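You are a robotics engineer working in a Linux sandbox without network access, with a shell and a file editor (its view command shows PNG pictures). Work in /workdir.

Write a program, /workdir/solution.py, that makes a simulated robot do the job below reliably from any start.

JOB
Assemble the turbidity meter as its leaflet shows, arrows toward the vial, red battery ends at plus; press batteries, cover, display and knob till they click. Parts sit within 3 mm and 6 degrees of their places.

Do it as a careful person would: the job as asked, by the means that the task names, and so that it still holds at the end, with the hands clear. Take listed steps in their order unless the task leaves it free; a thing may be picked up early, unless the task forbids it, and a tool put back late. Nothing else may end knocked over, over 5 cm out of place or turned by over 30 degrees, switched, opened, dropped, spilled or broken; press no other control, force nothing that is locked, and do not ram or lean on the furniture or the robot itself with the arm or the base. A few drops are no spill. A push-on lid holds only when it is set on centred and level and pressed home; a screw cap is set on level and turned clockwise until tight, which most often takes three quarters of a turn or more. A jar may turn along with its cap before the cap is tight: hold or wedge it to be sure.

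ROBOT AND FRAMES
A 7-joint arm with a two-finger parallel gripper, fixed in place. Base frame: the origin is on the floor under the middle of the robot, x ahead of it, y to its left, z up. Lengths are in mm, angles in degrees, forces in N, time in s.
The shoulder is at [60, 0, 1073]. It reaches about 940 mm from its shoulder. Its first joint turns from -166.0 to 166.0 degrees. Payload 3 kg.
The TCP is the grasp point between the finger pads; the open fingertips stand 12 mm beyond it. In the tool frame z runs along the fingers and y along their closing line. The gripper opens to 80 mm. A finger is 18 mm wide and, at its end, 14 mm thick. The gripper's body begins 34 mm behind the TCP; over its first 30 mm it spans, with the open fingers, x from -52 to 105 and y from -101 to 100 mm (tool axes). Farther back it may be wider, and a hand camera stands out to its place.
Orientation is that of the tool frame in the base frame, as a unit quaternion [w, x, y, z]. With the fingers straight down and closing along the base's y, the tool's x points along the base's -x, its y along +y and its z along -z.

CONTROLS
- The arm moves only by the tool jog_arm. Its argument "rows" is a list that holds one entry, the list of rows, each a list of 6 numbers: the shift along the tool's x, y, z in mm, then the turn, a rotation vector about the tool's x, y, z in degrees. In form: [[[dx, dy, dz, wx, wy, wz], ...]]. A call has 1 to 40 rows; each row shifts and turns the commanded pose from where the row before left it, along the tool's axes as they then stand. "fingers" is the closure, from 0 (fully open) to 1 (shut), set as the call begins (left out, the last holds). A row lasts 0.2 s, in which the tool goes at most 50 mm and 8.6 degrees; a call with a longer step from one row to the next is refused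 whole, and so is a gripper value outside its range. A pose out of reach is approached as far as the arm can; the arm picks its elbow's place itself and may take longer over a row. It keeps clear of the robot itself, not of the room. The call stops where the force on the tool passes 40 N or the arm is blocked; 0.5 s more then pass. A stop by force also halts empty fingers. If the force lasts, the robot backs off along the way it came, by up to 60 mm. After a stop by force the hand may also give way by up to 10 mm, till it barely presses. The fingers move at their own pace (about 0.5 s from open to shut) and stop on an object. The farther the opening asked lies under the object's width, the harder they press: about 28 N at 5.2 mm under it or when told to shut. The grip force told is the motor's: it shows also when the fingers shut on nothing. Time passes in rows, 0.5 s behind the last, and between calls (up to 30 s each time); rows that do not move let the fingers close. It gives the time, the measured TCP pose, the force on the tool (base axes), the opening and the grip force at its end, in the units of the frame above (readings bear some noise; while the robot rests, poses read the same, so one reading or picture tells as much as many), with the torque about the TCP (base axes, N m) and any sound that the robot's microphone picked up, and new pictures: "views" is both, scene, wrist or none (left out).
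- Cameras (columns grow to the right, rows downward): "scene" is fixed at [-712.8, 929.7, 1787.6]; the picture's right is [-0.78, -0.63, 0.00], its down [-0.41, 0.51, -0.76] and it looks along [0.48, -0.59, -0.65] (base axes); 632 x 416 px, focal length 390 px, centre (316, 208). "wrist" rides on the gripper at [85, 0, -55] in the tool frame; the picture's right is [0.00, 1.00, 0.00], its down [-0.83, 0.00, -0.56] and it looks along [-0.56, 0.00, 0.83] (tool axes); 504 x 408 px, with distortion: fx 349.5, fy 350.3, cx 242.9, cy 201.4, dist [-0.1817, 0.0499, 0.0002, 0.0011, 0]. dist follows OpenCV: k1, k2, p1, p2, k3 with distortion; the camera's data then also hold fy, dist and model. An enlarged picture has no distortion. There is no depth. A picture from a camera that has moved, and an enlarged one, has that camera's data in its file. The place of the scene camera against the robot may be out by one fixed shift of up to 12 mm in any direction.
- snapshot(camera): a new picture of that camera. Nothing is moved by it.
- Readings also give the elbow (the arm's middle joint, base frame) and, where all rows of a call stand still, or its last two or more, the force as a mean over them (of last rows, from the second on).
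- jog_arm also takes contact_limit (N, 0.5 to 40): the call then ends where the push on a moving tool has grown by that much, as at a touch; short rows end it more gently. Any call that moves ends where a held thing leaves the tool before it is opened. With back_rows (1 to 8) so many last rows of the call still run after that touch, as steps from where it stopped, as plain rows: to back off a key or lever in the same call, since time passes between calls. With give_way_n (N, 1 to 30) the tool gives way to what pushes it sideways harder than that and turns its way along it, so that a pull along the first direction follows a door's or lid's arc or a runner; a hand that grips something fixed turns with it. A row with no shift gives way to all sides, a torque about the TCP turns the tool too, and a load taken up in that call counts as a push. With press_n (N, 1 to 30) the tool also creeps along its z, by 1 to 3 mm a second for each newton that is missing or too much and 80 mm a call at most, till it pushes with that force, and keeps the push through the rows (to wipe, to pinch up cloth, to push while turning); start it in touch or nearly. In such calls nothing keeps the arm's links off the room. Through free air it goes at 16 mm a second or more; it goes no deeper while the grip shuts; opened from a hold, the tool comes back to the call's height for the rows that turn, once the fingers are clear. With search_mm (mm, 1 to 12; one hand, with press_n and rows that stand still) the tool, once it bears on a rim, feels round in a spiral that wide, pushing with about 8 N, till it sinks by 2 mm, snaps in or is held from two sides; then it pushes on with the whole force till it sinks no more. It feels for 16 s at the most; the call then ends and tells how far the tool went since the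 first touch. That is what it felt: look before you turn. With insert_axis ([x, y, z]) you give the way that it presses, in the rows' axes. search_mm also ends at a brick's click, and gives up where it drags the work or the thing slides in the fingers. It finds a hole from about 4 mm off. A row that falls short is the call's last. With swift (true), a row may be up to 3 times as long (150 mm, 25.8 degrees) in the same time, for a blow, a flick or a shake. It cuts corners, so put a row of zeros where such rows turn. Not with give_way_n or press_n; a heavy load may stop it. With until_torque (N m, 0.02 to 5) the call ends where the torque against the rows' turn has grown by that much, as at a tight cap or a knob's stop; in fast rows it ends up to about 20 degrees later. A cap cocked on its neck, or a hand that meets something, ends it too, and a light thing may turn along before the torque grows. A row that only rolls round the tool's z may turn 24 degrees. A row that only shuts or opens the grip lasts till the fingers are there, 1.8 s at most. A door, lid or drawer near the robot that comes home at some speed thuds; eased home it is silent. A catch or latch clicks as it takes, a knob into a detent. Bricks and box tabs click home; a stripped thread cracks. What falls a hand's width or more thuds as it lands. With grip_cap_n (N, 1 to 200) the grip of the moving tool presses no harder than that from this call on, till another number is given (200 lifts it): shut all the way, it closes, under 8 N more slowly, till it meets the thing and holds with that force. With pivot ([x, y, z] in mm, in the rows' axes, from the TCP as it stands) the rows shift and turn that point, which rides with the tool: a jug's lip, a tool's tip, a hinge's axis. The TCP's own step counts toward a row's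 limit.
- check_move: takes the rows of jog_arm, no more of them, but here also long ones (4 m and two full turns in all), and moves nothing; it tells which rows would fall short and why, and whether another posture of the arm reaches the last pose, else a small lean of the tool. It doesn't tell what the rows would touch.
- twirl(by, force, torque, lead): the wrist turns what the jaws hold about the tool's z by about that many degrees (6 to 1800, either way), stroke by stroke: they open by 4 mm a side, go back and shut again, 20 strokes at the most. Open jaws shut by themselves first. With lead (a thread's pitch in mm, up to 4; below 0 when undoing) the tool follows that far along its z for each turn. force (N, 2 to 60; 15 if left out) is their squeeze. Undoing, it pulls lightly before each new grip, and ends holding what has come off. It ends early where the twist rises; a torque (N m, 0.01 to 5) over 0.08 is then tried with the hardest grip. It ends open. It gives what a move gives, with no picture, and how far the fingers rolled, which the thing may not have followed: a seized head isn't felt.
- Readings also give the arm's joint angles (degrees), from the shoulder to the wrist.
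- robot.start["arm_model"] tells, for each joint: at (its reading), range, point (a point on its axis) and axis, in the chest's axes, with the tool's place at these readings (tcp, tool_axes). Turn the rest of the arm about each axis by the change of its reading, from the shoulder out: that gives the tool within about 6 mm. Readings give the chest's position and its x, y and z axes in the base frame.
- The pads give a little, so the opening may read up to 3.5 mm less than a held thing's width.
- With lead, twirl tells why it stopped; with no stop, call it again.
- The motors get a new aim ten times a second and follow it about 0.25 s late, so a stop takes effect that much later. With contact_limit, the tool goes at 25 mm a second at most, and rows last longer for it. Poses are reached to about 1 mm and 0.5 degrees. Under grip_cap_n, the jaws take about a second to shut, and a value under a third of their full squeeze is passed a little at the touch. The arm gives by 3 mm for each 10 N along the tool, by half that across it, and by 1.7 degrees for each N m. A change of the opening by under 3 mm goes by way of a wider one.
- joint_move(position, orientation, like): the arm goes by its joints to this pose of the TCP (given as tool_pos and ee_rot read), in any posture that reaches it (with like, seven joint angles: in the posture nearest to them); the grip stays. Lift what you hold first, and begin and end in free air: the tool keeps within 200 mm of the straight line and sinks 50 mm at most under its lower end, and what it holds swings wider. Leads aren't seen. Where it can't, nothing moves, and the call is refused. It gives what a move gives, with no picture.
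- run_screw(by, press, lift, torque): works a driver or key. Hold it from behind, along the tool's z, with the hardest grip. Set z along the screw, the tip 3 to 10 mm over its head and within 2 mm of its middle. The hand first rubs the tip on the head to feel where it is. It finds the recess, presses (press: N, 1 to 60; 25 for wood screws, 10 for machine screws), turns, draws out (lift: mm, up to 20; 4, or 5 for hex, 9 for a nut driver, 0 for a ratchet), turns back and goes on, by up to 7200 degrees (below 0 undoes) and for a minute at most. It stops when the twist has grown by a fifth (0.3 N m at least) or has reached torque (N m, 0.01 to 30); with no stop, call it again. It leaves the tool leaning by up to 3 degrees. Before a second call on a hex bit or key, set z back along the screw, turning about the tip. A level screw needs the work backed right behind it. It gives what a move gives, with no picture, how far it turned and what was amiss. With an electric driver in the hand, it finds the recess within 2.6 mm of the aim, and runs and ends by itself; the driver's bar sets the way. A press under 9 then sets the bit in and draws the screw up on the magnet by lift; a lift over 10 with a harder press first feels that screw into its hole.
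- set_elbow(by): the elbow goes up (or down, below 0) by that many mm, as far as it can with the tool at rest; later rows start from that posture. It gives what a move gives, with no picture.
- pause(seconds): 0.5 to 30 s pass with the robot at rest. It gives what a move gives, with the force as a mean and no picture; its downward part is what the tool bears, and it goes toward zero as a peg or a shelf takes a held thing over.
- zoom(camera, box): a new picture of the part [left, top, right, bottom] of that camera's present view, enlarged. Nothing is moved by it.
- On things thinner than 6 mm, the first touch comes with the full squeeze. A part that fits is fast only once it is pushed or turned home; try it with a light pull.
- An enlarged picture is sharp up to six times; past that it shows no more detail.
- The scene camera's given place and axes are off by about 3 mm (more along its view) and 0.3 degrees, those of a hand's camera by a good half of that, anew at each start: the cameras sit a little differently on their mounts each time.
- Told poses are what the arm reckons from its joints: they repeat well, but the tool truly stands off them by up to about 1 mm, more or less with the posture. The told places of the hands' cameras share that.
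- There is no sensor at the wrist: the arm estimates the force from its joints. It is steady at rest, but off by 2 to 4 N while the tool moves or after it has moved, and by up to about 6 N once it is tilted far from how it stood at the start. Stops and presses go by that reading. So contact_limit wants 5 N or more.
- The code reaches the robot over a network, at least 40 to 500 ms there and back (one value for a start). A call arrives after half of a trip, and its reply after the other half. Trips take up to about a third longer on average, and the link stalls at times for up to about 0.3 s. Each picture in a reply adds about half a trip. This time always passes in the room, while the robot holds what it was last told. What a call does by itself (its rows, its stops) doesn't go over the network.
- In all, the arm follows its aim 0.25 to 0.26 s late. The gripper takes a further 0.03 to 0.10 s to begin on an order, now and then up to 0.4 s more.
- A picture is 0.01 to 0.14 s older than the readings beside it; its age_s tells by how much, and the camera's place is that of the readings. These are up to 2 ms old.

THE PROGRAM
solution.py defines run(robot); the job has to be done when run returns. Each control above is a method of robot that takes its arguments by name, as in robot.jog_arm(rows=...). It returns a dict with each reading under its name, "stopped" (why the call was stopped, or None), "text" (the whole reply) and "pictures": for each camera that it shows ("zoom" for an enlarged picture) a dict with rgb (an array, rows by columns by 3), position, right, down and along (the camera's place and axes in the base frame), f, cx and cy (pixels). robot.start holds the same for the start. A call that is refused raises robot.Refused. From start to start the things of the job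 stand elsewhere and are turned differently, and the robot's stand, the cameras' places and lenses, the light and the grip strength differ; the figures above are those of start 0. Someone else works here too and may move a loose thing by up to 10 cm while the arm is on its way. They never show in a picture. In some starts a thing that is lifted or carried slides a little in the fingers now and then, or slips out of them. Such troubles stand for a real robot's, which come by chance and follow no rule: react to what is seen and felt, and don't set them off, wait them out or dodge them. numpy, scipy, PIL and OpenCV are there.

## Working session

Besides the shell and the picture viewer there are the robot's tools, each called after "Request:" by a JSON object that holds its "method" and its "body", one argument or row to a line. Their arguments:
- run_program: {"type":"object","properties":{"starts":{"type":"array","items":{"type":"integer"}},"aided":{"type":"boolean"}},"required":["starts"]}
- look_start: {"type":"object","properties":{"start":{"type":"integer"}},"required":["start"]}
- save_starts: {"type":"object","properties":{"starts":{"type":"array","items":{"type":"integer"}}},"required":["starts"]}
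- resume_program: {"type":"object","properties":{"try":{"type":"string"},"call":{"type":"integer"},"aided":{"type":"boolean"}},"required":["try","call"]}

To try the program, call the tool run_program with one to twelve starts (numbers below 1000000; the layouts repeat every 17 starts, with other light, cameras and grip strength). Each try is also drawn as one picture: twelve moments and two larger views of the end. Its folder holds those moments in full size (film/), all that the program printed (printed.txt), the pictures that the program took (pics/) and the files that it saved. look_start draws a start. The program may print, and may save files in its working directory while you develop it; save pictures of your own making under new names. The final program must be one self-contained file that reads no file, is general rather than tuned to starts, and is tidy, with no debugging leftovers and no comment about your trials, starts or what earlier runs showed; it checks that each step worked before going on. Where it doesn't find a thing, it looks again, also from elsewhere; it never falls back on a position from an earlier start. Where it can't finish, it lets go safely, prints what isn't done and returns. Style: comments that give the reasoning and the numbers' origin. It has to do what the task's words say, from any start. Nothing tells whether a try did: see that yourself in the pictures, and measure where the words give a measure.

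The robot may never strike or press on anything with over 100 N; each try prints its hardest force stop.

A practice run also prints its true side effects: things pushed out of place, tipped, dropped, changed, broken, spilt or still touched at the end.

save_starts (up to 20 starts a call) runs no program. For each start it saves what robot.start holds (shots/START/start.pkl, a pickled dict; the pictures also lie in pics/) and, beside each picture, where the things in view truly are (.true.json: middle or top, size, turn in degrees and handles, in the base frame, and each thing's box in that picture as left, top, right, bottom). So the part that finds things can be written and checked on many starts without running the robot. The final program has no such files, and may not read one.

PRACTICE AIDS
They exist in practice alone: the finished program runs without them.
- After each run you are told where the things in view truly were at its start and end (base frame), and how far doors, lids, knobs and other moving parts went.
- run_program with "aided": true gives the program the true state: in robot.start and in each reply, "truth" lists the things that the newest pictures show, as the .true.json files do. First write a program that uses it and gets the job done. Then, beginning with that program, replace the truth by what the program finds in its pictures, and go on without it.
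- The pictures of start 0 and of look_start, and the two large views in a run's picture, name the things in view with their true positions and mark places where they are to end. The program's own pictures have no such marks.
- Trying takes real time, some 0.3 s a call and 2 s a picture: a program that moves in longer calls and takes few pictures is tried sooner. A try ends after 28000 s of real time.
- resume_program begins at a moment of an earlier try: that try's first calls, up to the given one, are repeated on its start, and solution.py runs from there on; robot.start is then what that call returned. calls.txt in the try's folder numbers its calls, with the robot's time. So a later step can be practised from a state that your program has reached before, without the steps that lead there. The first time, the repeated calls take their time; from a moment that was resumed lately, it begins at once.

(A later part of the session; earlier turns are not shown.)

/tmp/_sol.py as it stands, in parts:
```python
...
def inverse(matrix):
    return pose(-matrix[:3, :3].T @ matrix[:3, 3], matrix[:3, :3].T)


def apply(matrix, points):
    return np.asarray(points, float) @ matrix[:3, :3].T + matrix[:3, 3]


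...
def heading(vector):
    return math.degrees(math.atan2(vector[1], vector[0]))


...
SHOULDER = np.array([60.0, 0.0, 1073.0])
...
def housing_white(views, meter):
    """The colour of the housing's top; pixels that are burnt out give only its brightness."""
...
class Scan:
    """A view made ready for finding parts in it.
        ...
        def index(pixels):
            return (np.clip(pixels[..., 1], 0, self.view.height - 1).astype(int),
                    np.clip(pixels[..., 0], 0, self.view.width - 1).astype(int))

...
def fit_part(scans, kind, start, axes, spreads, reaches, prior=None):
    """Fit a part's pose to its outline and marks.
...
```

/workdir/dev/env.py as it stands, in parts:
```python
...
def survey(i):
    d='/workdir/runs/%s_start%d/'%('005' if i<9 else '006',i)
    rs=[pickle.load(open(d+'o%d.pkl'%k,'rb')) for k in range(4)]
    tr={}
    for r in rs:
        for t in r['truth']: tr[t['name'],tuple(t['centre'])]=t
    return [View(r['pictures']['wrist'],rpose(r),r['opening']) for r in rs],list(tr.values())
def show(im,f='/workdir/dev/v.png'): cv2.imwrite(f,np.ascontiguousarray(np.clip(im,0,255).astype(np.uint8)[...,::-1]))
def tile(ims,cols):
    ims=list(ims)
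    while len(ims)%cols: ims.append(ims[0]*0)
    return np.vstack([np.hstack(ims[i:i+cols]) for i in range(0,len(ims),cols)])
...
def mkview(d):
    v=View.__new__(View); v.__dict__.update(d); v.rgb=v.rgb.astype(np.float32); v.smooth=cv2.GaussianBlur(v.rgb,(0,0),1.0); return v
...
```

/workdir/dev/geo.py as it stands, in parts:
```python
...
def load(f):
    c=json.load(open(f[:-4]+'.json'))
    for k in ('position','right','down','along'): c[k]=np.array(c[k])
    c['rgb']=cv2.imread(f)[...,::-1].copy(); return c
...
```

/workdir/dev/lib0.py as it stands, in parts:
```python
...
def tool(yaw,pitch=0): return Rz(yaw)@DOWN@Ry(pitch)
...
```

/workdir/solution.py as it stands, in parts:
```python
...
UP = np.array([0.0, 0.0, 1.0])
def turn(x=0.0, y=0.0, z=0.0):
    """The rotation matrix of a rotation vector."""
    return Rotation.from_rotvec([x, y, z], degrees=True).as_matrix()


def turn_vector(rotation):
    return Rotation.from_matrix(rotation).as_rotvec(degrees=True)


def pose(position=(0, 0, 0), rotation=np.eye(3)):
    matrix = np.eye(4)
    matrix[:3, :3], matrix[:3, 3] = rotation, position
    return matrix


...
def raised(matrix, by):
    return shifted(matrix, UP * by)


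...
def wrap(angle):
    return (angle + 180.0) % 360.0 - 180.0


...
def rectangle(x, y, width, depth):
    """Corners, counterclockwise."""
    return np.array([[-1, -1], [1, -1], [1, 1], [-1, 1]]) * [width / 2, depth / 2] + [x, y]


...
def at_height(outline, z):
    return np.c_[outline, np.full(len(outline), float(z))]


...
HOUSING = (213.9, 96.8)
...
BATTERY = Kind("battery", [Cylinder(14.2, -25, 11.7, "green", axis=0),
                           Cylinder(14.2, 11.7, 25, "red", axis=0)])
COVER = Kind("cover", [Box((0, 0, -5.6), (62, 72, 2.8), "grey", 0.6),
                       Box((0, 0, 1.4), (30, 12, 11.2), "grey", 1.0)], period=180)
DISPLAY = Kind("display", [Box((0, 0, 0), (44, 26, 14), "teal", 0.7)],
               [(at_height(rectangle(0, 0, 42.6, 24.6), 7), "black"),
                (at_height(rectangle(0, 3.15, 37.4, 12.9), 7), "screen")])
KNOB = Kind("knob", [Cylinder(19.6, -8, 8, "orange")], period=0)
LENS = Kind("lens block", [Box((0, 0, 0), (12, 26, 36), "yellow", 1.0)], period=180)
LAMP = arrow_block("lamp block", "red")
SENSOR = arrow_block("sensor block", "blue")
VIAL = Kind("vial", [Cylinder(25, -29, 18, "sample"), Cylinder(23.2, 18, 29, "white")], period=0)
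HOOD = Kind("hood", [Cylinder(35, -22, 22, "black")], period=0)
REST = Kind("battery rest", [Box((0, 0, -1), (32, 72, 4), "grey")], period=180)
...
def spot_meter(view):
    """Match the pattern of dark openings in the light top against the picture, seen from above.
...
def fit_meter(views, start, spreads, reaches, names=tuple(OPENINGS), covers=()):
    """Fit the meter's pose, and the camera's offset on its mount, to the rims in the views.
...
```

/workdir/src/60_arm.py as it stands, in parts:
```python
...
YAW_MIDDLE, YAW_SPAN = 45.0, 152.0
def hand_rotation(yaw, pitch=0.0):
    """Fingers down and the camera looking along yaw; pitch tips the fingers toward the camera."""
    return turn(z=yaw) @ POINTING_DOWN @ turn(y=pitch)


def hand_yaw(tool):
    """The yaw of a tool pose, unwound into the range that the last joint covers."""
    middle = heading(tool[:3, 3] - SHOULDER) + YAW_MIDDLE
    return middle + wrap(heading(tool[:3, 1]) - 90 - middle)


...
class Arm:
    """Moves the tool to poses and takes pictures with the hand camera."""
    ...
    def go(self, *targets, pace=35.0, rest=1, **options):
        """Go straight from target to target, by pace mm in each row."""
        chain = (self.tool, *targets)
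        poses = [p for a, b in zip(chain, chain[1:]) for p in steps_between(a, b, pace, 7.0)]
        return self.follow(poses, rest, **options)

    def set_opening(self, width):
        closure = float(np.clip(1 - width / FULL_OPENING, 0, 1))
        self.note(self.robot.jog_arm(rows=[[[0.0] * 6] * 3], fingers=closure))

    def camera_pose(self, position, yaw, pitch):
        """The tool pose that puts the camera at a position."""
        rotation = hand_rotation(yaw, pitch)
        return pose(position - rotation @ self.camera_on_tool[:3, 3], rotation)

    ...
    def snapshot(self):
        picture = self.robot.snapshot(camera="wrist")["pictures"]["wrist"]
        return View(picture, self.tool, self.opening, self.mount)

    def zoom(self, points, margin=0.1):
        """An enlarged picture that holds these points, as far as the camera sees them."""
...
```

```bash
cd /workdir; cat src/50_parts.py src/60_arm.py; cat dev/env.py
```

```text
# ---------------------------------------------------------------------------------------------
# Finding and measuring parts
# ---------------------------------------------------------------------------------------------

# Hue, saturation and brightness of each colour, with the housing's cream taken as white. A range
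# is (none below, full from, full to, none above); brightness has to allow for the hand's shadow.
ANY = (-2, -1, 999, 1000)
COLOURS = {
    "red": ((-28, -14, 9, 16), (0.30, 0.45, 2, 3), ANY),
    "orange": ((10, 16, 27, 33), (0.54, 0.66, 2, 3), (0.15, 0.25, 9, 10)),
    "yellow": ((34, 39, 54, 66), (0.38, 0.52, 2, 3), ANY),
    "green": ((85, 110, 152, 166), (0.22, 0.35, 2, 3), ANY),
    "teal": ((125, 145, 188, 203), (0.14, 0.26, 2, 3), (-1, 0, 0.55, 0.8)),
    "blue": ((205, 214, 236, 255), (0.32, 0.46, 2, 3), ANY),
    "screen": ((55, 80, 155, 180), (0.03, 0.07, 0.3, 0.42), (0.2, 0.33, 9, 10)),
    "sample": ((15, 30, 100, 170), (0.0, 0.04, 0.42, 0.55), (0.08, 0.15, 0.6, 0.8)),
    "grey": (ANY, (-1, 0, 0.30, 0.42), (0.06, 0.12, 0.7, 0.95)),
    "black": (ANY, (-1, 0, 0.40, 0.60), (-1, 0, 0.3, 0.45)),
    "white": (ANY, (-1, 0, 0.14, 0.26), (0.25, 0.42, 9, 10)),
}
DARK, PLAIN = ("grey", "black", "sample"), ("grey", "black", "sample", "white")


def ramp(value, low, high):
    return np.clip((value - low) / (high - low), 0, 1)


def housing_white(views, meter):
    """The colour of the housing's top; pixels that are burnt out give only its brightness."""
    strip = np.stack(np.meshgrid(np.arange(-100, 30, 3.0), [-44, -40, -36, -32]), -1).reshape(-1, 2)
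    front = np.c_[np.arange(-100, 100, 3.0), np.tile([-HOUSING[1] / 2, -3], (67, 1))]
    seen = []
    for view in views:
        faces_camera = apply(inverse(meter), view.camera[:3, 3])[1] < -100
        points = np.vstack([at_height(strip, 0), front[:len(front) * faces_camera]])
        pixels = view.project(apply(meter, points))
        clear = view.holds(pixels, 2) & (view.sample(view.finger_mask(6), pixels, 0) == 0)
        seen.append(view.sample(view.smooth, pixels[clear]))
    seen = np.vstack(seen)
    brightest = seen.max(axis=1)
    usable = seen[brightest <= max(245, np.percentile(brightest, 5))]
    tint = np.median(usable / usable.max(axis=1, keepdims=True), axis=0)
    return (tint * np.percentile(brightest, 80)).astype(np.float32)


class Scan:
    """A view made ready for finding parts in it.

    covers are the vertices of things in front of which nothing is sought.
    """

    def __init__(self, view, white, covers=(), fingers=True):
        self.view = view
        balanced = view.smooth / white
        self.hsv = cv2.cvtColor(balanced, cv2.COLOR_RGB2HSV)
        # In logarithms a shadow shifts brightness alone. Tints differ less than brightness does,
        # but are steadier, so they count threefold.
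        logs = np.log(balanced + 0.05)
        self.shade = logs.mean(axis=2)
        self.looks = logs * 3 - self.shade[..., None] * (3 - 3 ** -0.5)
        self.hidden = view.mask(covers) | (view.finger_mask() if fingers else 0)
        self.known = {}

    def colour(self, name):
        """How well each pixel fits a colour, from 0 to 1."""
        if name not in self.known:
            fit = np.ones(self.shade.shape, np.float32)
            for channel, (a, b, c, d) in enumerate(COLOURS[name]):
                value = self.hsv[..., channel]
                if channel == 0 and ANY[0] != a < 0:
                    value = wrap(value)
                fit *= ramp(value, a, b) * ramp(value, d, c)
            self.known[name] = fit
        return self.known[name]

    def border(self, name, inner, outer):
        """How much each pair of pixels looks like the two sides of that colour's border.

        Gives that and whether the pair can be seen at all.
        """
        def index(pixels):
            return (np.clip(pixels[..., 1], 0, self.view.height - 1).astype(int),
                    np.clip(pixels[..., 0], 0, self.view.width - 1).astype(int))

        a, b = index(inner), index(outer)
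        seen = self.view.holds(inner, 1) & self.view.holds(outer, 1) & (self.hidden[a] == 0)
        fit = self.colour(name)
        if name in PLAIN:
            seen &= self.hidden[b] == 0
            value = fit[a] * ramp(np.linalg.norm(self.looks[a] - self.looks[b], axis=-1), 0.08, 0.22)
            if name in DARK:
                value *= ramp(self.shade[b] - self.shade[a], -0.15, 0.05)
        else:
            value = fit[a] * (1 - 0.8 * fit[b])
        return value * seen, seen


def outline(view, kind, where, spacing, marks=False):
    """Points along the part's outline in this view, for each colour that it has.

    Yields the colour, the points in the part's frame, their pixels and the outward normals.
    """
    shapes = []
    for solid in kind.solids:
        pixels = view.project(apply(where, solid.vertices)).astype(np.float32)
        hull = cv2.convexHull(pixels, returnPoints=False)[:, 0]
        shapes.append((solid.colour, solid.vertices[hull], pixels[hull]))
    hulls = [pixels for _, _, pixels in shapes]
    if marks and angle_between(where[:3, 2], view.camera[:3, 3] - where[:3, 3]) < 72:
        shapes += [(colour, corners[::-1], view.project(apply(where, corners[::-1])))
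                   for corners, colour in kind.marks[-1:]]
    scale = view.scale(where[:3, 3])
    for number, (colour, corners, pixels) in enumerate(shapes):
        sides = np.roll(pixels, -1, axis=0) - pixels
        lengths = np.linalg.norm(sides, axis=1) + 1e-6
        points, side = along_outline(corners, spacing * scale, lengths)
        normals = (np.c_[sides[:, 1], -sides[:, 0]] / lengths[:, None])[side]
        on = view.project(apply(where, points))
        keep = np.ones(len(on), bool)
        for other, hull in enumerate(hulls):
            if other != number < len(hulls):        # where two solids overlap there is no outline
                keep &= [cv2.pointPolygonTest(hull, (u, v), False) < 0
                         for u, v in on + normals * scale]
        if keep.any():
            yield colour, points[keep], on[keep], normals[keep]


def support(scan, kind, where, gap, shifts=np.zeros((1, 2)), spacing=4.0):
    """The share of the part's outline that the picture bears out, for each shift in pixels.

    Each side of the outline is sampled gap mm from it. An outline of which less than 60 % can
    be seen counts as lacking the rest.
    """
    gap = max(gap * scan.view.scale(where[:3, 3]), 1.8)
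    total, seen, count = 0.0, 0.0, 0
    for colour, _, pixels, normals in outline(scan.view, kind, where, spacing):
        on = pixels[None] + shifts[:, None]
        if kind is DISPLAY:
            value, visible = display_border(scan, on - gap * normals, on + gap * normals)
        else:
            value, visible = scan.border(colour, on - gap * normals, on + gap * normals)
        total, seen, count = total + value.sum(1), seen + visible.sum(1), count + len(pixels)
    return total / np.maximum(seen, 0.6 * count)


def display_border(scan, inner, outer):
    """The display's green case shows only at its sides; its top is black almost to the rim."""
    (teal, _), (black, seen) = (scan.border(name, inner, outer) for name in ("teal", "black"))
    return np.maximum(teal, black) * seen, seen


def filling(scan, kind, where):
    """How well the colours inside the outline agree: the worst of the part's colours."""
    view = scan.view
    labels = np.zeros(scan.shade.shape, np.uint8)
    eye = apply(inverse(where), view.camera[:3, 3])
    names = []
    for solid in sorted(kind.solids, key=lambda solid: -solid.distance(eye)):
        names.append(solid.colour)
        view.paint(labels, apply(where, solid.vertices), len(names))
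    if eye[2] > kind.size[2] / 2 + 0.25 * np.linalg.norm(eye):
        for corners, colour in kind.marks:
            names.append(colour)
            view.paint(labels, apply(where, corners), len(names), convex=False)
    labels[scan.hidden > 0] = 0
    shares = [scan.colour(name)[labels == number].mean() for number, name in enumerate(names, 1)
              if name != "teal" and (labels == number).sum() > 20]
    return min(shares, default=0.0)


def rating(scan, kind, where):
    """From 0 to 1, how well a fitted part agrees with the picture; true parts reach 0.7 or more."""
    return float(support(scan, kind, where, 1.2, spacing=2.0)[0]
                 * ramp(filling(scan, kind, where), 0.15, 0.55))


def fit_part(scans, kind, start, axes, spreads, reaches, prior=None):
    """Fit a part's pose to its outline and marks.

    The pose may leave prior (else start) by about spreads: three shifts along the columns of
    axes, and three turns about them. reaches are the distances searched, in mm, round by round.
    """
    prior = start if prior is None else prior
    spreads = np.array(spreads, float)
    x = np.r_[(start[:3, 3] - prior[:3, 3]) @ axes,
              turn_vector(start[:3, :3] @ prior[:3, :3].T) @ axes] / spreads

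    def unpack(x):
        x = x * spreads
        return pose(prior[:3, 3] + axes @ x[:3], turn(*axes @ x[3:]) @ prior[:3, :3])

    def misses(x, found):
        where = unpack(x)
        return np.concatenate([((view.project(apply(where, points)) - pixels) * normals).sum(1)
                               / view.scale(where[:3, 3]) for view, points, pixels, normals in found])

    for reach in reaches:
        found = [(scan.view, *edge) for scan in scans
                 for edge in find_borders(scan, kind, unpack(x), reach)]
        if sum(len(points) for _, points, _, _ in found) < 8:
            break
        soft = max(reach / 5, 0.15)
        x = least_squares(lambda x: np.r_[softened(misses(x, found), soft) / 0.4, x], x,
                          max_nfev=8).x
    return unpack(x)


def find_borders(scan, kind, where, reach):
    """For points on the outline, the nearest clear border of the right colour along the normal."""
    view = scan.view
    scale = view.scale(where[:3, 3])
    span, gap = max(reach * scale, 2.5), max(0.7 * scale, 2.0)
    steps = np.linspace(-span, span, 2 * math.ceil(span / 0.7) + 1)
    for colour, points, pixels, normals in outline(view, kind, where, 1.3, marks=True):
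        line = pixels[:, None] + steps[None, :, None] * normals[:, None]
        inner, outer = line - gap * normals[:, None], line + gap * normals[:, None]
        likely, seen = (display_border(scan, inner, outer) if colour == "teal"
                        else scan.border(colour, inner, outer))
        # The steepest change of the picture's own values marks the border without bias.
        slope = np.linalg.norm(np.gradient(view.sample(view.smooth, line), steps, axis=1), axis=2)
        slope = cv2.GaussianBlur(slope, (7, 1), 1.2)
        likely = cv2.dilate(likely.astype(np.float32), np.ones((1, 3), np.uint8))
        offset, height, inside = peak_offsets(slope * likely * (1 - 0.4 * (steps / span) ** 2), steps)
        good = inside & (likely.max(axis=1) > 0.4) & (seen.mean(axis=1) > 0.7) & (height > 0.8)
        if good.any():
            yield points[good], (pixels + offset[:, None] * normals)[good], normals[good]


def read_direction(scan, kind, where):
    """Turn a fitted part so that the mark on its top lies as in the picture.

    Gives the pose and by how much that reading beats the next best (a correlation).
    """
    if not kind.marks or angle_between(where[:3, 2], scan.view.camera[:3, 3] - where[:3, 3]) > 72:
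        return where, 0.0
    corners = kind.marks[-1][0]
    lines = [np.arange(-half + 1.5, half - 1.4, 0.7) for half in kind.size[:2] / 2]
    grid = np.stack(np.meshgrid(*lines), axis=-1).reshape(-1, 2)
    mark = np.array([cv2.pointPolygonTest(corners[:, :2].astype(np.float32), (x, y), False) > 0
                     for x, y in grid], float)
    readings = []
    for quarter in range(0, 4, 1 if kind.size[0] == kind.size[1] else 2):
        turned = where @ pose(rotation=turn(z=90 * quarter))
        pixels = scan.view.project(apply(turned, at_height(grid, corners[0, 2])))
        light = scan.view.sample(scan.view.smooth, pixels).min(axis=1)
        readings.append((np.nan_to_num(np.corrcoef(light, mark)[0, 1]), turned))
    readings.sort(key=lambda reading: -reading[0])
    return readings[0][1], readings[0][0] - readings[1][0]


def resting(kind, rotation, x, y, floor):
    """The pose of a part that is turned so and rests on a level floor."""
    return pose((x, y, floor - (kind.vertices @ rotation.T)[:, 2].min()), rotation)


def outline_period(kind, rotation):
    """The turn about the upright after which a resting part's outline looks the same."""
    if kind is BATTERY or (kind is VIAL and abs(rotation[2, 2]) < 0.5):
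        return 360
    if kind.period == 0 and abs(rotation[2, 2]) > 0.5:
        return 1
    extent = np.ptp(kind.vertices @ rotation.T, axis=0)
    return 90 if abs(extent[0] - extent[1]) < 1 else 180


def seek(scan, kind, floor, cells, rotations=(np.eye(3),)):
    """Look for parts of a kind that rest on a floor, in square cells 40 mm wide.

    Gives (rating, pose) for the likeliest few, best first.
    """
    view = scan.view
    telling = {BATTERY: "green", DISPLAY: "screen", VIAL: "white"}.get(kind, kind.solids[0].colour)
    cell = np.stack(np.meshgrid(*[np.arange(-20, 20.1, 2.5)] * 2, [0.0]), axis=-1).reshape(-1, 3)
    plain = scan.colour(telling) * (scan.hidden == 0)
    if telling in DARK:         # darker than what lies round it, which shadows are by less
        reach = int(95 * view.scale(view.on_plane([view.centre], floor)[0]) / 4) | 1
        small = cv2.morphologyEx(scan.shade[::4, ::4], cv2.MORPH_CLOSE, np.ones((reach, reach)))
        plain = plain * (cv2.resize(small, plain.shape[::-1]) - scan.shade > 0.15)
    guesses = []
    for (x, y), rotation in itertools.product(cells, rotations):
        middle = resting(kind, rotation, x, y, floor)[:3, 3]
        places = middle + cell
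        pixels = view.project(places)
        probes = view.project(places + rotation @ [0, 0, 24 * (kind is VIAL)])
        near = cv2.dilate((view.sample(plain, probes, 0) * view.holds(probes)).reshape(17, 17),
                          np.ones((7, 7), np.uint8)).ravel() > 0.5
        if not near.any():
            continue
        shifts = (pixels - view.project(middle))[near]
        best = (0.0, None)
        for yaw in range(0, outline_period(kind, rotation), 10 if max(kind.size) > 40 else 15):
            where = pose(middle, turn(z=yaw) @ rotation)
            scores = support(scan, kind, where, 3.0, shifts, max(kind.size) / 7)
            if scores.max() > best[0]:
                best = (scores.max(), pose(places[near][scores.argmax()], where[:3, :3]))
        guesses.append(best)
    found, tried = [], []
    for score, where in sorted(guesses, key=lambda guess: -guess[0]):
        if score < 0.35 or len(tried) >= 5:
            break
        if all(np.linalg.norm(where[:3, 3] - other[:3, 3]) > 8 or len(rotations) > 1 for other in tried):
            tried.append(where)
            where = fit_part([scan], kind, where, np.eye(3), (5, 5, 0.3, 0.1, 0.1, 10), (4, 2.5))
            where = read_direction(scan, kind, where)[0]
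            found.append((rating(scan, kind, where), where))
    return sorted(found, key=lambda item: -item[0])


# ---------------------------------------------------------------------------------------------
# The arm
# ---------------------------------------------------------------------------------------------

FINGERTIP = 12.0                # beyond the TCP
FULL_OPENING = 80.0
POINTING_DOWN = np.diag([-1.0, 1.0, -1.0])
# The last joint allows the hand from -119 to 209 degrees about the upright, counted from the
# heading of the arm with the camera on the robot's side. Its middle is 45.
YAW_MIDDLE, YAW_SPAN = 45.0, 152.0


def hand_rotation(yaw, pitch=0.0):
    """Fingers down and the camera looking along yaw; pitch tips the fingers toward the camera."""
    return turn(z=yaw) @ POINTING_DOWN @ turn(y=pitch)


def hand_yaw(tool):
    """The yaw of a tool pose, unwound into the range that the last joint covers."""
    middle = heading(tool[:3, 3] - SHOULDER) + YAW_MIDDLE
    return middle + wrap(heading(tool[:3, 1]) - 90 - middle)


def blend(start, end, shares):
    """Poses on the straight way between two, turning through the last joint's free range."""
    yaws = hand_yaw(start), hand_yaw(end)
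    first, last = (turn(z=-yaw) @ tool[:3, :3] for yaw, tool in zip(yaws, (start, end)))
    tilt = turn_vector(first.T @ last)
    return [pose(start[:3, 3] + s * (end[:3, 3] - start[:3, 3]),
                 turn(z=yaws[0] + s * (yaws[1] - yaws[0])) @ first @ turn(*s * tilt)) for s in shares]


def steps_between(start, end, shift, angle):
    """Poses from start to end that lie no more than shift and angle apart."""
    swing = abs(hand_yaw(end) - hand_yaw(start)) + angle_between(start[:3, 2], UP) * 0
    first, last = (turn(z=-hand_yaw(tool)) @ tool[:3, :3] for tool in (start, end))
    swing += np.linalg.norm(turn_vector(first.T @ last))
    count = math.ceil(max(np.linalg.norm(end[:3, 3] - start[:3, 3]) / shift, swing / angle, 1))
    return blend(start, end, np.arange(1, count + 1) / count)


class Arm:
    """Moves the tool to poses and takes pictures with the hand camera."""

    def __init__(self, robot):
        self.robot = robot
        self.note(robot.start)
        self.mount = np.eye(4)          # the camera's offset from its told place, once fitted
        self.lens = robot.start["pictures"]["wrist"]
        self.camera_on_tool = inverse(self.tool) @ View(self.lens).told

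    def note(self, reply):
        w, x, y, z = reply["ee_rot"]
        self.tool = pose(reply["tool_pos"], Rotation.from_quat([x, y, z, w]).as_matrix())
        self.opening, self.stopped, self.reply = reply["opening"], reply["stopped"], reply
        return reply

    def follow(self, poses, rest=0, **options):
        """Jog through closely spaced poses; False if the arm was stopped on the way."""
        poses = list(poses) + [poses[-1]] * rest
        for first in range(0, len(poses), 40):
            chain = [self.tool] + poses[first:first + 40]
            steps = [inverse(a) @ b for a, b in zip(chain, chain[1:])]
            rows = [[float(v) for v in (*step[:3, 3], *turn_vector(step[:3, :3]))] for step in steps]
            self.note(self.robot.jog_arm(rows=[rows], **options))
            if self.stopped:
                return False
        return True

    def go(self, *targets, pace=35.0, rest=1, **options):
        """Go straight from target to target, by pace mm in each row."""
        chain = (self.tool, *targets)
        poses = [p for a, b in zip(chain, chain[1:]) for p in steps_between(a, b, pace, 7.0)]
        return self.follow(poses, rest, **options)

    def set_opening(self, width):
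        closure = float(np.clip(1 - width / FULL_OPENING, 0, 1))
        self.note(self.robot.jog_arm(rows=[[[0.0] * 6] * 3], fingers=closure))

    def camera_pose(self, position, yaw, pitch):
        """The tool pose that puts the camera at a position."""
        rotation = hand_rotation(yaw, pitch)
        return pose(position - rotation @ self.camera_on_tool[:3, 3], rotation)

    def whole_view(self, tool=None):
        """The projection of the whole picture from a tool pose; its image is not a fresh one."""
        view = View(self.lens, self.tool if tool is None else tool, self.opening)
        view.camera = view.tool @ self.camera_on_tool @ self.mount
        return view

    def snapshot(self):
        picture = self.robot.snapshot(camera="wrist")["pictures"]["wrist"]
        return View(picture, self.tool, self.opening, self.mount)

    def zoom(self, points, margin=0.1):
        """An enlarged picture that holds these points, as far as the camera sees them."""
        whole = self.whole_view()
        size = np.array([whole.width, whole.height])
        pixels = np.clip(whole.project(points), 0, size)
        low, high = pixels.min(axis=0), pixels.max(axis=0)
        box = size * np.clip(((high - low) / size).max() * (1 + 2 * margin), 1 / 6, 1)
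        corner = np.clip((low + high - box) / 2, 0, size - box)
        reply = self.robot.zoom(camera="wrist", box=[int(v) for v in (*corner, *(corner + box))])
        return View(reply["pictures"]["zoom"], self.tool, self.opening, self.mount)

import glob,pickle,sys,json,os,time
sys.path.insert(0,'/workdir/dev')
_src=''.join(open(f).read() for f in sorted(glob.glob('/workdir/src/*.py')))
open('/tmp/_sol.py','w').write(_src)
exec(compile(_src,'/tmp/_sol.py','exec'))
np.set_printoptions(precision=2,suppress=True,linewidth=200)
def rpose(r):
    q=r['ee_rot']; return pose(r['tool_pos'],Rotation.from_quat([*q[1:],q[0]]).as_matrix())
def survey(i):
    d='/workdir/runs/%s_start%d/'%('005' if i<9 else '006',i)
    rs=[pickle.load(open(d+'o%d.pkl'%k,'rb')) for k in range(4)]
    tr={}
    for r in rs:
        for t in r['truth']: tr[t['name'],tuple(t['centre'])]=t
    return [View(r['pictures']['wrist'],rpose(r),r['opening']) for r in rs],list(tr.values())
def show(im,f='/workdir/dev/v.png'): cv2.imwrite(f,np.ascontiguousarray(np.clip(im,0,255).astype(np.uint8)[...,::-1]))
def tile(ims,cols):
    ims=list(ims)
    while len(ims)%cols: ims.append(ims[0]*0)
    return np.vstack([np.hstack(ims[i:i+cols]) for i in range(0,len(ims),cols)])
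KN={'lamp block':LAMP,'sensor block':SENSOR,'lens block':LENS,'sealed sample vial':VIAL,'light hood':HOOD,'green battery':BATTERY,'battery cover':COVER,'display module':DISPLAY,'zero knob':KNOB,'battery rest':REST}
def mkview(d):
    v=View.__new__(View); v.__dict__.update(d); v.rgb=v.rgb.astype(np.float32); v.smooth=cv2.GaussianBlur(v.rgb,(0,0),1.0); return v
def draw(im,view,kind,T,col=(0,255,0),s=1):
    for c,_,px,n in outline(view,kind,T,1.5,True):
        for u,v in px*s:
            if 0<=u<im.shape[1] and 0<=v<im.shape[0]: im[int(v),int(u)]=col
def housing_pts(M): return apply(M,Box((0,0,-12.5),(*HOUSING,25)).vertices)
```

```bash
cd /workdir; tail -80 solution.py; ls runs/007_start9/pics | head -80; cat dev/mont.py
```

```text
        self.lens = robot.start["pictures"]["wrist"]
        self.camera_on_tool = inverse(self.tool) @ View(self.lens).told

    def note(self, reply):
        w, x, y, z = reply["ee_rot"]
        self.tool = pose(reply["tool_pos"], Rotation.from_quat([x, y, z, w]).as_matrix())
        self.opening, self.stopped, self.reply = reply["opening"], reply["stopped"], reply
        return reply

    def follow(self, poses, rest=0, **options):
        """Jog through closely spaced poses; False if the arm was stopped on the way."""
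        poses = list(poses) + [poses[-1]] * rest
        for first in range(0, len(poses), 40):
            chain = [self.tool] + poses[first:first + 40]
            steps = [inverse(a) @ b for a, b in zip(chain, chain[1:])]
            rows = [[float(v) for v in (*step[:3, 3], *turn_vector(step[:3, :3]))] for step in steps]
            self.note(self.robot.jog_arm(rows=[rows], **options))
            if self.stopped:
                return False
        return True

    def go(self, *targets, pace=35.0, rest=1, **options):
        """Go straight from target to target, by pace mm in each row."""
        chain = (self.tool, *targets)
        poses = [p for a, b in zip(chain, chain[1:]) for p in steps_between(a, b, pace, 7.0)]
        return self.follow(poses, rest, **options)

    def set_opening(self, width):
        closure = float(np.clip(1 - width / FULL_OPENING, 0, 1))
        self.note(self.robot.jog_arm(rows=[[[0.0] * 6] * 3], fingers=closure))

    def camera_pose(self, position, yaw, pitch):
        """The tool pose that puts the camera at a position."""
        rotation = hand_rotation(yaw, pitch)
        return pose(position - rotation @ self.camera_on_tool[:3, 3], rotation)

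    def whole_view(self, tool=None):
        """The projection of the whole picture from a tool pose; its image is not a fresh one."""
        view = View(self.lens, self.tool if tool is None else tool, self.opening)
        view.camera = view.tool @ self.camera_on_tool @ self.mount
        return view

    def snapshot(self):
        picture = self.robot.snapshot(camera="wrist")["pictures"]["wrist"]
        return View(picture, self.tool, self.opening, self.mount)

    def zoom(self, points, margin=0.1):
        """An enlarged picture that holds these points, as far as the camera sees them."""
        whole = self.whole_view()
        size = np.array([whole.width, whole.height])
        pixels = np.clip(whole.project(points), 0, size)
        low, high = pixels.min(axis=0), pixels.max(axis=0)
        box = size * np.clip(((high - low) / size).max() * (1 + 2 * margin), 1 / 6, 1)
        corner = np.clip((low + high - box) / 2, 0, size - box)
        reply = self.robot.zoom(camera="wrist", box=[int(v) for v in (*corner, *(corner + box))])
        return View(reply["pictures"]["zoom"], self.tool, self.opening, self.mount)

import pickle
def run(robot):
    arm=Arm(robot)
    arm.go(pose([*arm.tool[:2,3],1150],arm.tool[:3,:3]))
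    own=heading(arm.tool[:3,3]-SHOULDER); s=1 if own<20 else -1
    for off in (0,40,-40):
        az=own+s*off
        arm.go(arm.camera_pose(SHOULDER+turn(z=az)@[340,0,200],az,3))
        v=arm.snapshot(); sc,M=spot_meter(v); print(round(sc,2),end=' ')
        if sc>.7: break
    top=at_height(rectangle(0,0,*HOUSING),0)
    M,_,e,n=fit_meter([arm.zoom(apply(M,top),.2)],M,(10,10,10,5,.01,.01),(8,4,2))
    f=heading(M[:3,1]); vs=[]
    arm.go(pose(apply(M,[0,-50,280]),hand_rotation(f)))
    for yaw,pitch,h,y in ((0,0,130,0),(-80,0,130,0),(80,0,130,0),(170,0,130,0),(0,20,130,10),(0,-20,130,-80)):
        arm.go(pose(apply(M,[0,y,h]),hand_rotation(f+yaw,pitch)),rest=2)
        vs.append(arm.zoom(apply(M,top),.02))
    # wide views for the colours
    ov=[]
    for x in (-270,-90,90,270):
        arm.go(arm.camera_pose(apply(M,[x,-190,340]),f,8),rest=2)
        ov.append(arm.zoom(apply(M,at_height(rectangle(x,-30,290,330),-20)),0))
    pickle.dump((M,[dict(v.__dict__,smooth=None,rgb=v.rgb.astype(np.uint8)) for v in vs+ov]),open('cal.pkl','wb'))
000_scene.json
000_scene.png
000_wrist.json
000_wrist.png
002_wrist.json
002_wrist.png
003_zoom.json
003_zoom.png
004_zoom.json
004_zoom.png
006_zoom.json
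006_zoom.png
007_wrist.json
007_wrist.png
008_zoom.json
008_zoom.png
009_zoom.json
009_zoom.png
010_zoom.json
010_zoom.png
011_wrist.json
011_wrist.png
013_zoom.json
013_zoom.png
014_zoom.json
014_zoom.png
015_zoom.json
015_zoom.png
016_wrist.json
016_wrist.png
018_zoom.json
018_zoom.png
019_zoom.json
019_zoom.png
020_zoom.json
020_zoom.png
021_wrist.json
021_wrist.png
023_zoom.json
023_zoom.png
024_zoom.json
024_zoom.png
025_zoom.json
025_zoom.png
026_wrist.json
026_wrist.png
027_zoom.json
027_zoom.png
029_zoom.json
029_zoom.png
030_zoom.json
030_zoom.png
032_wrist.json
032_wrist.png
033_zoom.json
033_zoom.png
034_wrist.json
034_wrist.png
036_zoom.json
036_zoom.png
038_wrist.json
038_wrist.png
039_zoom.json
039_zoom.png
041_wrist.json
041_wrist.png
042_zoom.json
042_zoom.png
044_wrist.json
044_wrist.png
046_zoom.json
046_zoom.png
047_wrist.json
047_wrist.png
048_zoom.json
048_zoom.png
051_wrist.json
051_wrist.png
052_zoom.json
052_zoom.png
import cv2,numpy as np,sys
# usage: mont.py cols rot180 scale files...
cols=int(sys.argv[1]);rot=int(sys.argv[2]);sc=float(sys.argv[3])
z=[cv2.imread(f) for f in sys.argv[4:]]
if rot: z=[a[::-1,::-1].copy() for a in z]
H=max(a.shape[0] for a in z);W=max(a.shape[1] for a in z)
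o=[]
for a,f in zip(z,sys.argv[4:]):
    a=cv2.copyMakeBorder(a,0,H-a.shape[0],0,W-a.shape[1],0)
    a=cv2.resize(a,None,fx=sc,fy=sc,interpolation=cv2.INTER_AREA if sc<1 else cv2.INTER_CUBIC)
    cv2.putText(a,f.split('/')[-1][:-4][:22],(3,a.shape[0]-5),0,0.45,(0,255,255),1);o.append(a)
while len(o)%cols:o.append(o[0]*0)
cv2.imwrite('dev/v.png',np.vstack([np.hstack(o[i:i+cols]) for i in range(0,len(o),cols)]))
```

View /workdir/start0/pics/000_scene.png

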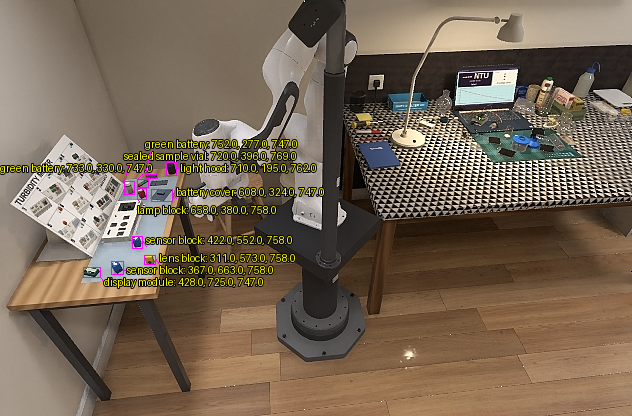

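```bash
cd /workdir; cat > dev/t.py <<'E'
from env import *
ims=[]
for s in (0,3,7):
    M,vs=pickle.load(open('/workdir/runs/010_start%d/cal.pkl'%s,'rb'))
    ims+= [mkview(d).rgb[::-1,::-1] for d in vs[6:]]
print(ims[0].shape)
show(cv2.resize(tile(ims,4),None,fx=.7,fy=.7,interpolation=cv2.INTER_AREA))
E
python dev/t.py; python - <<'E'
import json
for t in json.load(open('/workdir/shots/3/pics/000_scene.true.json')) if True else []: print(t)
E
```

```text
(408, 504, 3)
time_s
things
```

View /workdir/dev/v.png

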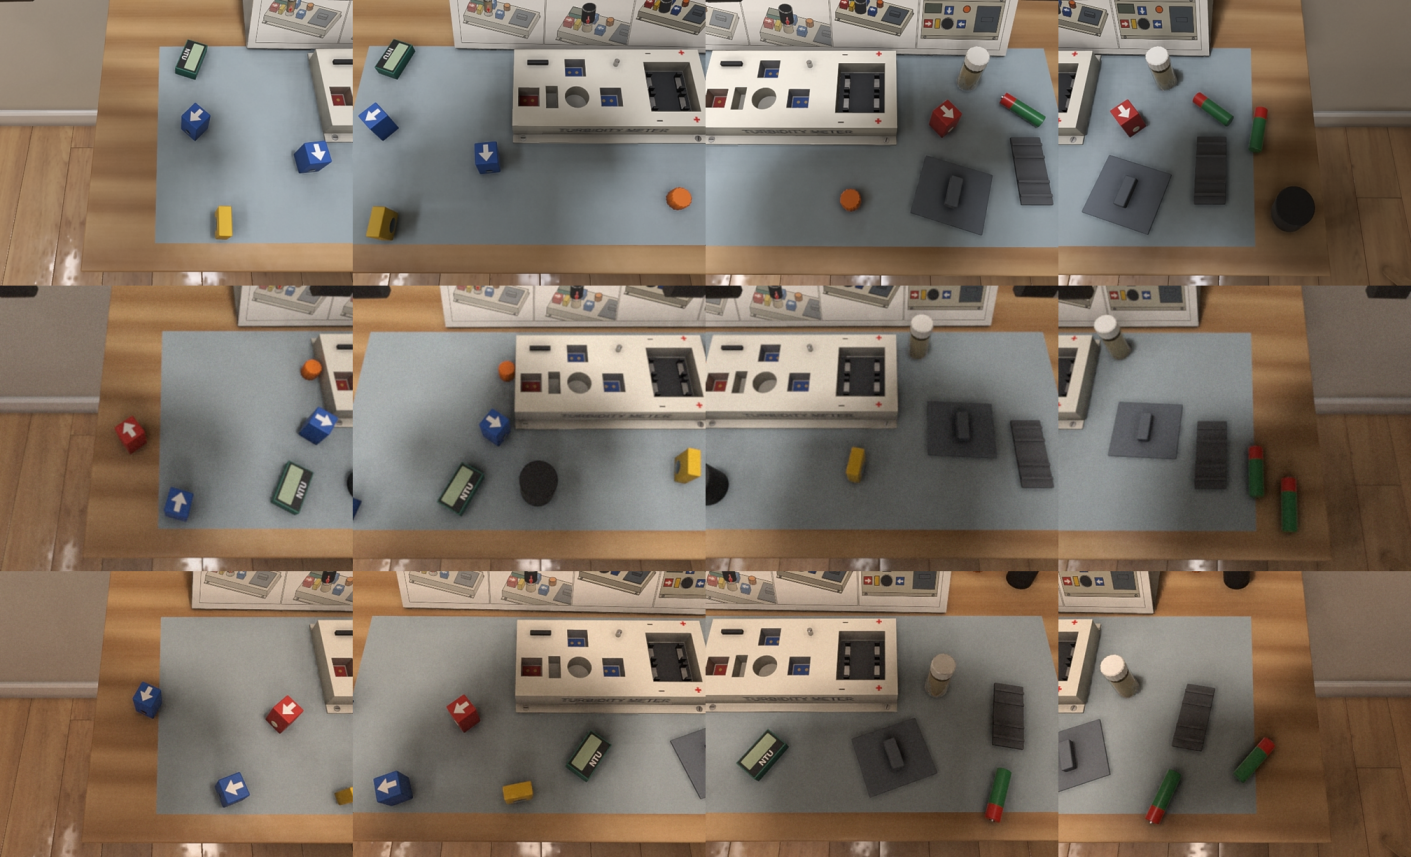

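```bash
cd /workdir; cat > dev/t.py <<'E'
from env import *
ms=pickle.load(open('/workdir/dev/meters.pkl','rb'))
for i in range(17):
    M=ms[i][0]; vs,tr=survey(i)
    if i==0: print(tr[0])
    o=[]
    for t in tr:
        c=np.array(t['centre']); p=apply(inverse(M),c)
        o.append('%s(%d,%d|%d)'%(t['name'].replace('green ','').replace('battery ','').replace('sealed sample ','').replace('light ','').replace('zero ','')[:4],p[0],p[1],np.hypot(*(c-SHOULDER)[:2])))
    print(i,int(heading(M[:3,0])),int(heading(M[:3,3]-SHOULDER)),int(np.hypot(*(M[:3,3]-SHOULDER)[:2])),' '.join(sorted(o)))
E
python dev/t.py
```

```text
{'name': 'lamp block', 'centre': [658.0, 380.0, 758.0], 'size': [22.0, 22.0, 36.0], 'yaw': -95.0, 'tilt': 0, 'foot_top_z': [740.0, 776.0]}
0 -45 45 730 batt(247,-20|749) batt(298,-44|745) cove(163,-113|636) disp(-247,42|813) hood(326,-132|678) knob(61,-121|610) lamp(159,-38|708) leaf(33,152|882) lens(-222,-147|625) rest(247,-88|685) sens(-129,-83|660) sens(-246,-44|730) vial(191,16|769)
1 -44 55 589 batt(252,-152|453) batt(310,-94|528) cove(141,-111|471) disp(-37,-113|488) hood(275,72|675) knob(28,-137|449) lamp(-153,-142|507) leaf(0,170|758) lens(-273,14|704) rest(245,-89|511) sens(-129,14|638) sens(-202,-154|523) vial(194,-20|567)
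2 -44 59 650 batt(177,-140|491) batt(321,-92|562) cove(104,-116|516) disp(-208,4|733) hood(281,26|669) knob(-248,-133|642) lamp(121,-29|602) leaf(16,170|813) lens(-147,-15|686) rest(251,-99|539) sens(-264,26|780) sens(13,-113|537) vial(172,-28|602)
3 -89 0 707 batt(290,-103|667) batt(321,-135|652) cove(173,-57|671) disp(-159,-121|609) hood(-84,-119|595) knob(-116,11|730) lamp(-318,-70|715) leaf(14,173|881) lens(62,-101|608) rest(244,-84|666) sens(-127,-61|660) sens(-270,-138|633) vial(132,41|759)
4 -45 53 685 batt(116,-140|537) batt(331,13|727) cove(223,14|702) disp(-190,-55|688) hood(34,-102|579) knob(-173,5|737) lamp(-108,-117|599) leaf(0,173|858) lens(-297,37|819) rest(245,-86|608) sens(-137,-70|653) sens(-298,-55|740) vial(143,-49|629)
5 -44 53 684 batt(239,28|716) batt(310,-115|597) cove(141,-82|594) disp(-279,65|834) hood(313,-26|682) knob(-205,-152|609) lamp(-239,-2|756) leaf(2,171|853) lens(-92,-143|567) rest(247,-84|608) sens(-143,-35|687) sens(4,-108|576) vial(156,22|700)
6 -89 8 717 batt(313,-138|606) batt(313,-62|678) cove(102,-123|586) disp(177,-43|669) hood(279,48|776) knob(122,8|718) lamp(-129,-74|677) leaf(-72,159|887) lens(-152,-15|740) rest(244,-85|638) sens(-288,-20|794) sens(-29,-145|580) vial(201,16|731)
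7 -45 49 681 batt(200,-148|551) batt(289,-112|614) cove(99,-108|572) disp(-31,-108|576) hood(272,127|836) knob(217,147|843) lamp(-159,-68|646) leaf(-39,169|853) lens(-101,-146|554) rest(225,-64|638) sens(-219,-143|600) sens(-301,-52|719) vial(149,-30|655)
8 -44 49 679 batt(183,-116|575) batt(263,10|718) cove(93,-102|576) disp(-92,-139|558) hood(289,77|790) knob(-125,-33|668) lamp(17,-104|574) leaf(-3,175|855) lens(-207,-142|595) rest(247,-86|621) sens(-168,-97|621) sens(-275,-92|671) vial(129,38|720)
9 -44 45 575 batt(173,-32|569) batt(256,-154|491) cove(281,82|715) disp(121,-121|469) hood(313,-2|652) knob(-78,-89|493) lamp(-163,-59|542) leaf(0,176|752) lens(-178,-108|501) rest(245,-84|548) sens(-245,53|676) sens(-246,0|628) vial(152,18|613)
10 -45 40 633 batt(242,50|741) batt(312,-135|613) cove(150,-107|560) disp(-184,-80|566) hood(1,-140|493) knob(-256,-122|549) lamp(-234,-54|605) leaf(-3,171|803) lens(-316,75|755) rest(242,-88|615) sens(-101,-158|475) sens(-133,-15|621) vial(193,26|700)
11 -45 49 679 batt(235,-158|550) batt(307,-32|693) cove(133,-80|602) disp(-202,-49|677) hood(-41,-153|532) knob(-294,-140|639) lamp(-192,6|726) leaf(-2,154|833) lens(-284,78|827) rest(242,-85|622) sens(-137,-46|659) sens(32,-123|554) vial(149,0|683)
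12 -44 49 629 batt(253,-75|587) batt(317,-66|619) cove(152,-61|574) disp(-290,78|784) hood(188,-154|491) knob(-219,-104|588) lamp(40,-95|531) leaf(35,172|799) lens(-134,-148|513) rest(246,-85|574) sens(-63,-155|485) sens(-88,-101|544) vial(149,33|668)
13 -89 -3 713 batt(176,-54|694) batt(305,-84|719) cove(23,-121|594) disp(-225,-9|725) hood(251,15|786) knob(-217,-108|627) lamp(-252,64|803) leaf(16,167|881) lens(-93,-118|596) rest(241,-89|686) sens(-167,-35|688) sens(-277,-117|638) vial(158,24|765)
14 -45 53 682 batt(241,19|706) batt(313,-16|689) cove(145,-135|540) disp(-242,-104|667) hood(170,-31|645) knob(-183,7|740) lamp(18,-130|550) leaf(-14,177|859) lens(-273,87|850) rest(248,-82|608) sens(-178,-109|632) sens(-252,18|779) vial(168,41|717)
15 -45 49 627 batt(170,27|662) batt(305,61|729) cove(-19,-101|529) disp(-279,5|715) hood(160,-142|493) knob(-220,-7|677) lamp(-107,-137|515) leaf(18,180|806) lens(-206,-79|606) rest(247,-82|574) sens(-156,7|667) sens(-318,-109|638) vial(197,-28|612)
16 -44 50 579 batt(208,-97|505) batt(314,11|645) cove(143,-57|527) disp(-217,-39|601) hood(79,-142|435) knob(128,33|615) lamp(-272,27|685) leaf(-1,174|754) lens(-129,-68|539) rest(243,-86|527) sens(-159,-10|604) sens(-257,136|777) vial(202,30|626)
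```

```bash
cd /workdir; sed -i 's/ + angle_between(start\[:3, 2\], UP) \* 0//' src/60_arm.py
cat > dev/exp0.py <<'E'

import pickle
KN={'lamp block':LAMP,'sensor block':SENSOR,'lens block':LENS,'sealed sample vial':VIAL,'light hood':HOOD,'green battery':BATTERY,'battery cover':COVER,'display module':DISPLAY,'zero knob':KNOB,'battery rest':REST}
LOG=open('log.txt','w')
def log(*a): print(*a,file=LOG,flush=True)
class Spy:
    def __init__(s,r): s.r=r; s.start=r.start; s.Refused=r.Refused; s.n=0; s.truth={}; s.see(r.start)
    def see(s,rep):
        if 'truth' in rep:
            s.last=rep['truth']
    def __getattr__(s,name):
        def f(**k):
            rep=getattr(s.r,name)(**k); s.n+=1; s.see(rep)
            kk={a:b for a,b in k.items() if a!='rows'}
            if name=='jog_arm': log(s.n,name,len(k['rows'][0]),kk,'|',rep['text'].replace('\n',' ; ')[:900])
            else: log(s.n,name,kk)
            return rep
        return f
VIEWS=[]
def keep(tag,v): VIEWS.append((tag,dict(v.__dict__,smooth=None,rgb=v.rgb.astype(np.uint8)))); return v
def calib(arm):
    arm.go(pose([*arm.tool[:2,3],1150],arm.tool[:3,:3]))
    own=heading(arm.tool[:3,3]-SHOULDER); s=1 if own<20 else -1
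    for off in (0,40,-40):
        az=own+s*off
        arm.go(arm.camera_pose(SHOULDER+turn(z=az)@[340,0,200],az,3))
        v=arm.snapshot(); sc,M=spot_meter(v)
        if sc>.7: break
    top=at_height(rectangle(0,0,*HOUSING),0)
    M,_,e,n=fit_meter([arm.zoom(apply(M,top),.2)],M,(10,10,10,5,.01,.01),(8,4,2))
    f=heading(M[:3,1]); vs=[]
    arm.go(pose(apply(M,[0,-50,280]),hand_rotation(f)))
    for yaw,pitch,h,y in ((0,0,130,0),(-80,0,130,0),(80,0,130,0),(170,0,130,0),(0,20,130,10),(0,-20,130,-80)):
        arm.go(pose(apply(M,[0,y,h]),hand_rotation(f+yaw,pitch)),rest=2)
        vs.append(arm.zoom(apply(M,top),.02))
    M,mount,e,n=fit_meter(vs,M,(10,10,10,5,2,.2),(6,3,1.5,.8))
    arm.mount=mount
    for v in vs: v.camera=v.told@mount
    return M,housing_white(vs,M)
def settle(arm,T,tol=.25):
    for k in range(3):
        e=np.linalg.norm(T[:3,3]-arm.tool[:3,3])
        if e<tol: break
        arm.go(T,rest=2)
    log('  settle',np.round(arm.tool[:3,3]-T[:3,3],2))
def run(robot):
    robot=Spy(robot); arm=Arm(robot)
    try: job(robot,arm)
    finally: pickle.dump(VIEWS,open('views.pkl','wb'))
E
cat > dev/exp1.py <<'E'
def job(robot,arm):
    M,white=calib(arm); f=heading(M[:3,1]); log('M',M.tolist(),white)
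    pickle.dump((M,white,arm.mount),open('M.pkl','wb'))
    tr={}
    for x in (-200,0,200):
        arm.go(arm.camera_pose(apply(M,[x,-190,340]),f,8),rest=2); arm.snapshot()
        for t in robot.last: tr[t['name'],tuple(t['centre'])]=t
    parts=[(KN[t['name']],pose(t['centre'],turn(z=t['yaw']))) for t in tr.values() if t['name'] in KN]
    steps=[(BATTERY,(67.5,13,-9.5),0,10.5,(0,),14.2),(BATTERY,(67.5,-13,-9.5),0,10.5,(0,),14.2),(COVER,(67.5,0,7),0,9,(0,),12),(DISPLAY,(-80,28.5,7),0,11,(0,),26),(KNOB,(9,27.5,8),0,12,(0,),19.6),
      (LENS,(-64.6,-14,0),0,14,(0,),26),(LAMP,(-89.85,-14,0),0,14,(0,),22),(SENSOR,(-37.4,23.3,0),-90,14,(0,),22),(SENSOR,(-0.1,-14,0),180,14,(0,),22),(VIAL,(-37.4,-14,11),0,18,(0,),25),(HOOD,(-37.4,-14,22),0,18,(0,),35)]
    for kind,place,pyaw,depth,_,width in steps:
        i=[k for k,_ in parts].index(kind); _,P=parts.pop(i)
        log('=====',kind.name)
        goal=M@pose(place,turn(z=pyaw))
        best=None
        for put in (f+90,f-90):
            grip=inverse(goal)@pose(goal[:3,3]+UP*(kind.size[2]/2-depth+12),hand_rotation(put))
            for s in range(0,360,kind.period or 30):
                Q=P@pose(rotation=turn(z=s)); G=Q@grip
                c=abs(wrap(hand_yaw(G)-heading(G[:3,3]-SHOULDER)-YAW_MIDDLE))+(put<f)*20
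                if kind.period==0: c=abs(wrap(hand_yaw(G)-f-90))
                if best is None or c<best[0]: best=(c,Q,grip)
        _,P,grip=best; G=P@grip
        arm.set_opening(width+16)
        arm.go(pose([*arm.tool[:2,3],900],arm.tool[:3,:3]),pose([*G[:2,3],900],G[:3,:3]),raised(G,55),rest=2)
        v=keep('hover '+kind.name,arm.zoom(apply(P,kind.vertices),.4))
        P2=fit_part([Scan(v,white)],kind,P,np.eye(3),(4,4,.3,.1,.1,6),(4,2,1))
        log('  fit-truth',np.round(P2[:3,3]-P[:3,3],2),np.round(turn_vector(P2[:3,:3]@P[:3,:3].T),1))
        G=P2@grip
        arm.go(raised(G,20)); settle(arm,raised(G,20))
        arm.go(G,pace=8,contact_limit=10)
        arm.set_opening(0)
        arm.go(raised(arm.tool,30),pace=10)
        D=goal@inverse(P2)@G
        arm.go(pose([*arm.tool[:2,3],880],arm.tool[:3,:3]),pose([*D[:2,3],880],D[:3,:3]),raised(D,45),rest=2)
        H=arm.tool@inverse(grip)
        v=keep('held '+kind.name,arm.zoom(apply(H,kind.vertices),.3))
        keep('heldwide '+kind.name,arm.snapshot())
        log('  truth',[t for t in robot.last if KN.get(t['name']) is kind],np.round(H[:3,3],1),heading(H[:3,0]))
        H2=fit_part([Scan(v,white)],kind,H,arm.tool[:3,:3],(3,.5,1.5,1,3,1),(3,1.5,1))
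        log('  inhand',np.round(inverse(arm.tool)[:3,:3]@(H2[:3,3]-H[:3,3]),2),np.round(turn_vector(H[:3,:3].T@H2[:3,:3]),1))
        D=goal@inverse(H2)@arm.tool; D=pose(D[:3,3],(goal@grip)[:3,:3])
        if kind is BATTERY: D[2,3]=M[2,3]+13
        lift={BATTERY:6,COVER:6,DISPLAY:9,KNOB:12,HOOD:44}.get(kind,22)
        arm.go(raised(D,lift)); settle(arm,raised(D,lift))
        arm.go(raised(D,0 if kind is BATTERY else -1),pace=4,contact_limit=8)
        log('  down',np.round(arm.tool[:3,3]-D[:3,3],2))
        keep('down '+kind.name,arm.zoom(apply(goal,kind.vertices),.5))
        arm.set_opening(width+8)
        arm.go(raised(arm.tool,45),pace=10)
        keep('left '+kind.name,arm.zoom(apply(goal,kind.vertices),.5))
        log('  truth',[t for t in robot.last if KN.get(t['name']) is kind],np.round(goal[:3,3],1),heading(goal[:3,0]))
        if kind in (BATTERY,COVER,DISPLAY,KNOB):
            arm.set_opening(0)
            T=pose(goal[:3,3]+UP*(kind.size[2]/2+12),D[:3,:3])
            arm.go(raised(T,10)); 
            arm.go(raised(T,-8),pace=2,contact_limit=25)
            log('  pressed',np.round(arm.tool[:3,3]-T[:3,3],2))
            arm.go(raised(T,45),pace=10)
            arm.set_opening(60)
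            keep('pressed '+kind.name,arm.zoom(apply(goal,kind.vertices),.5))
            log('  truth',[t for t in robot.last if KN.get(t['name']) is kind],np.round(goal[:3,3],1),heading(goal[:3,0]))
    arm.go(raised(arm.tool,80))
    keep('end',arm.zoom(apply(M,at_height(rectangle(0,0,*HOUSING),0))))
E
cat src/*.py dev/exp0.py dev/exp1.py > solution.py
```

```text
(no output)
```

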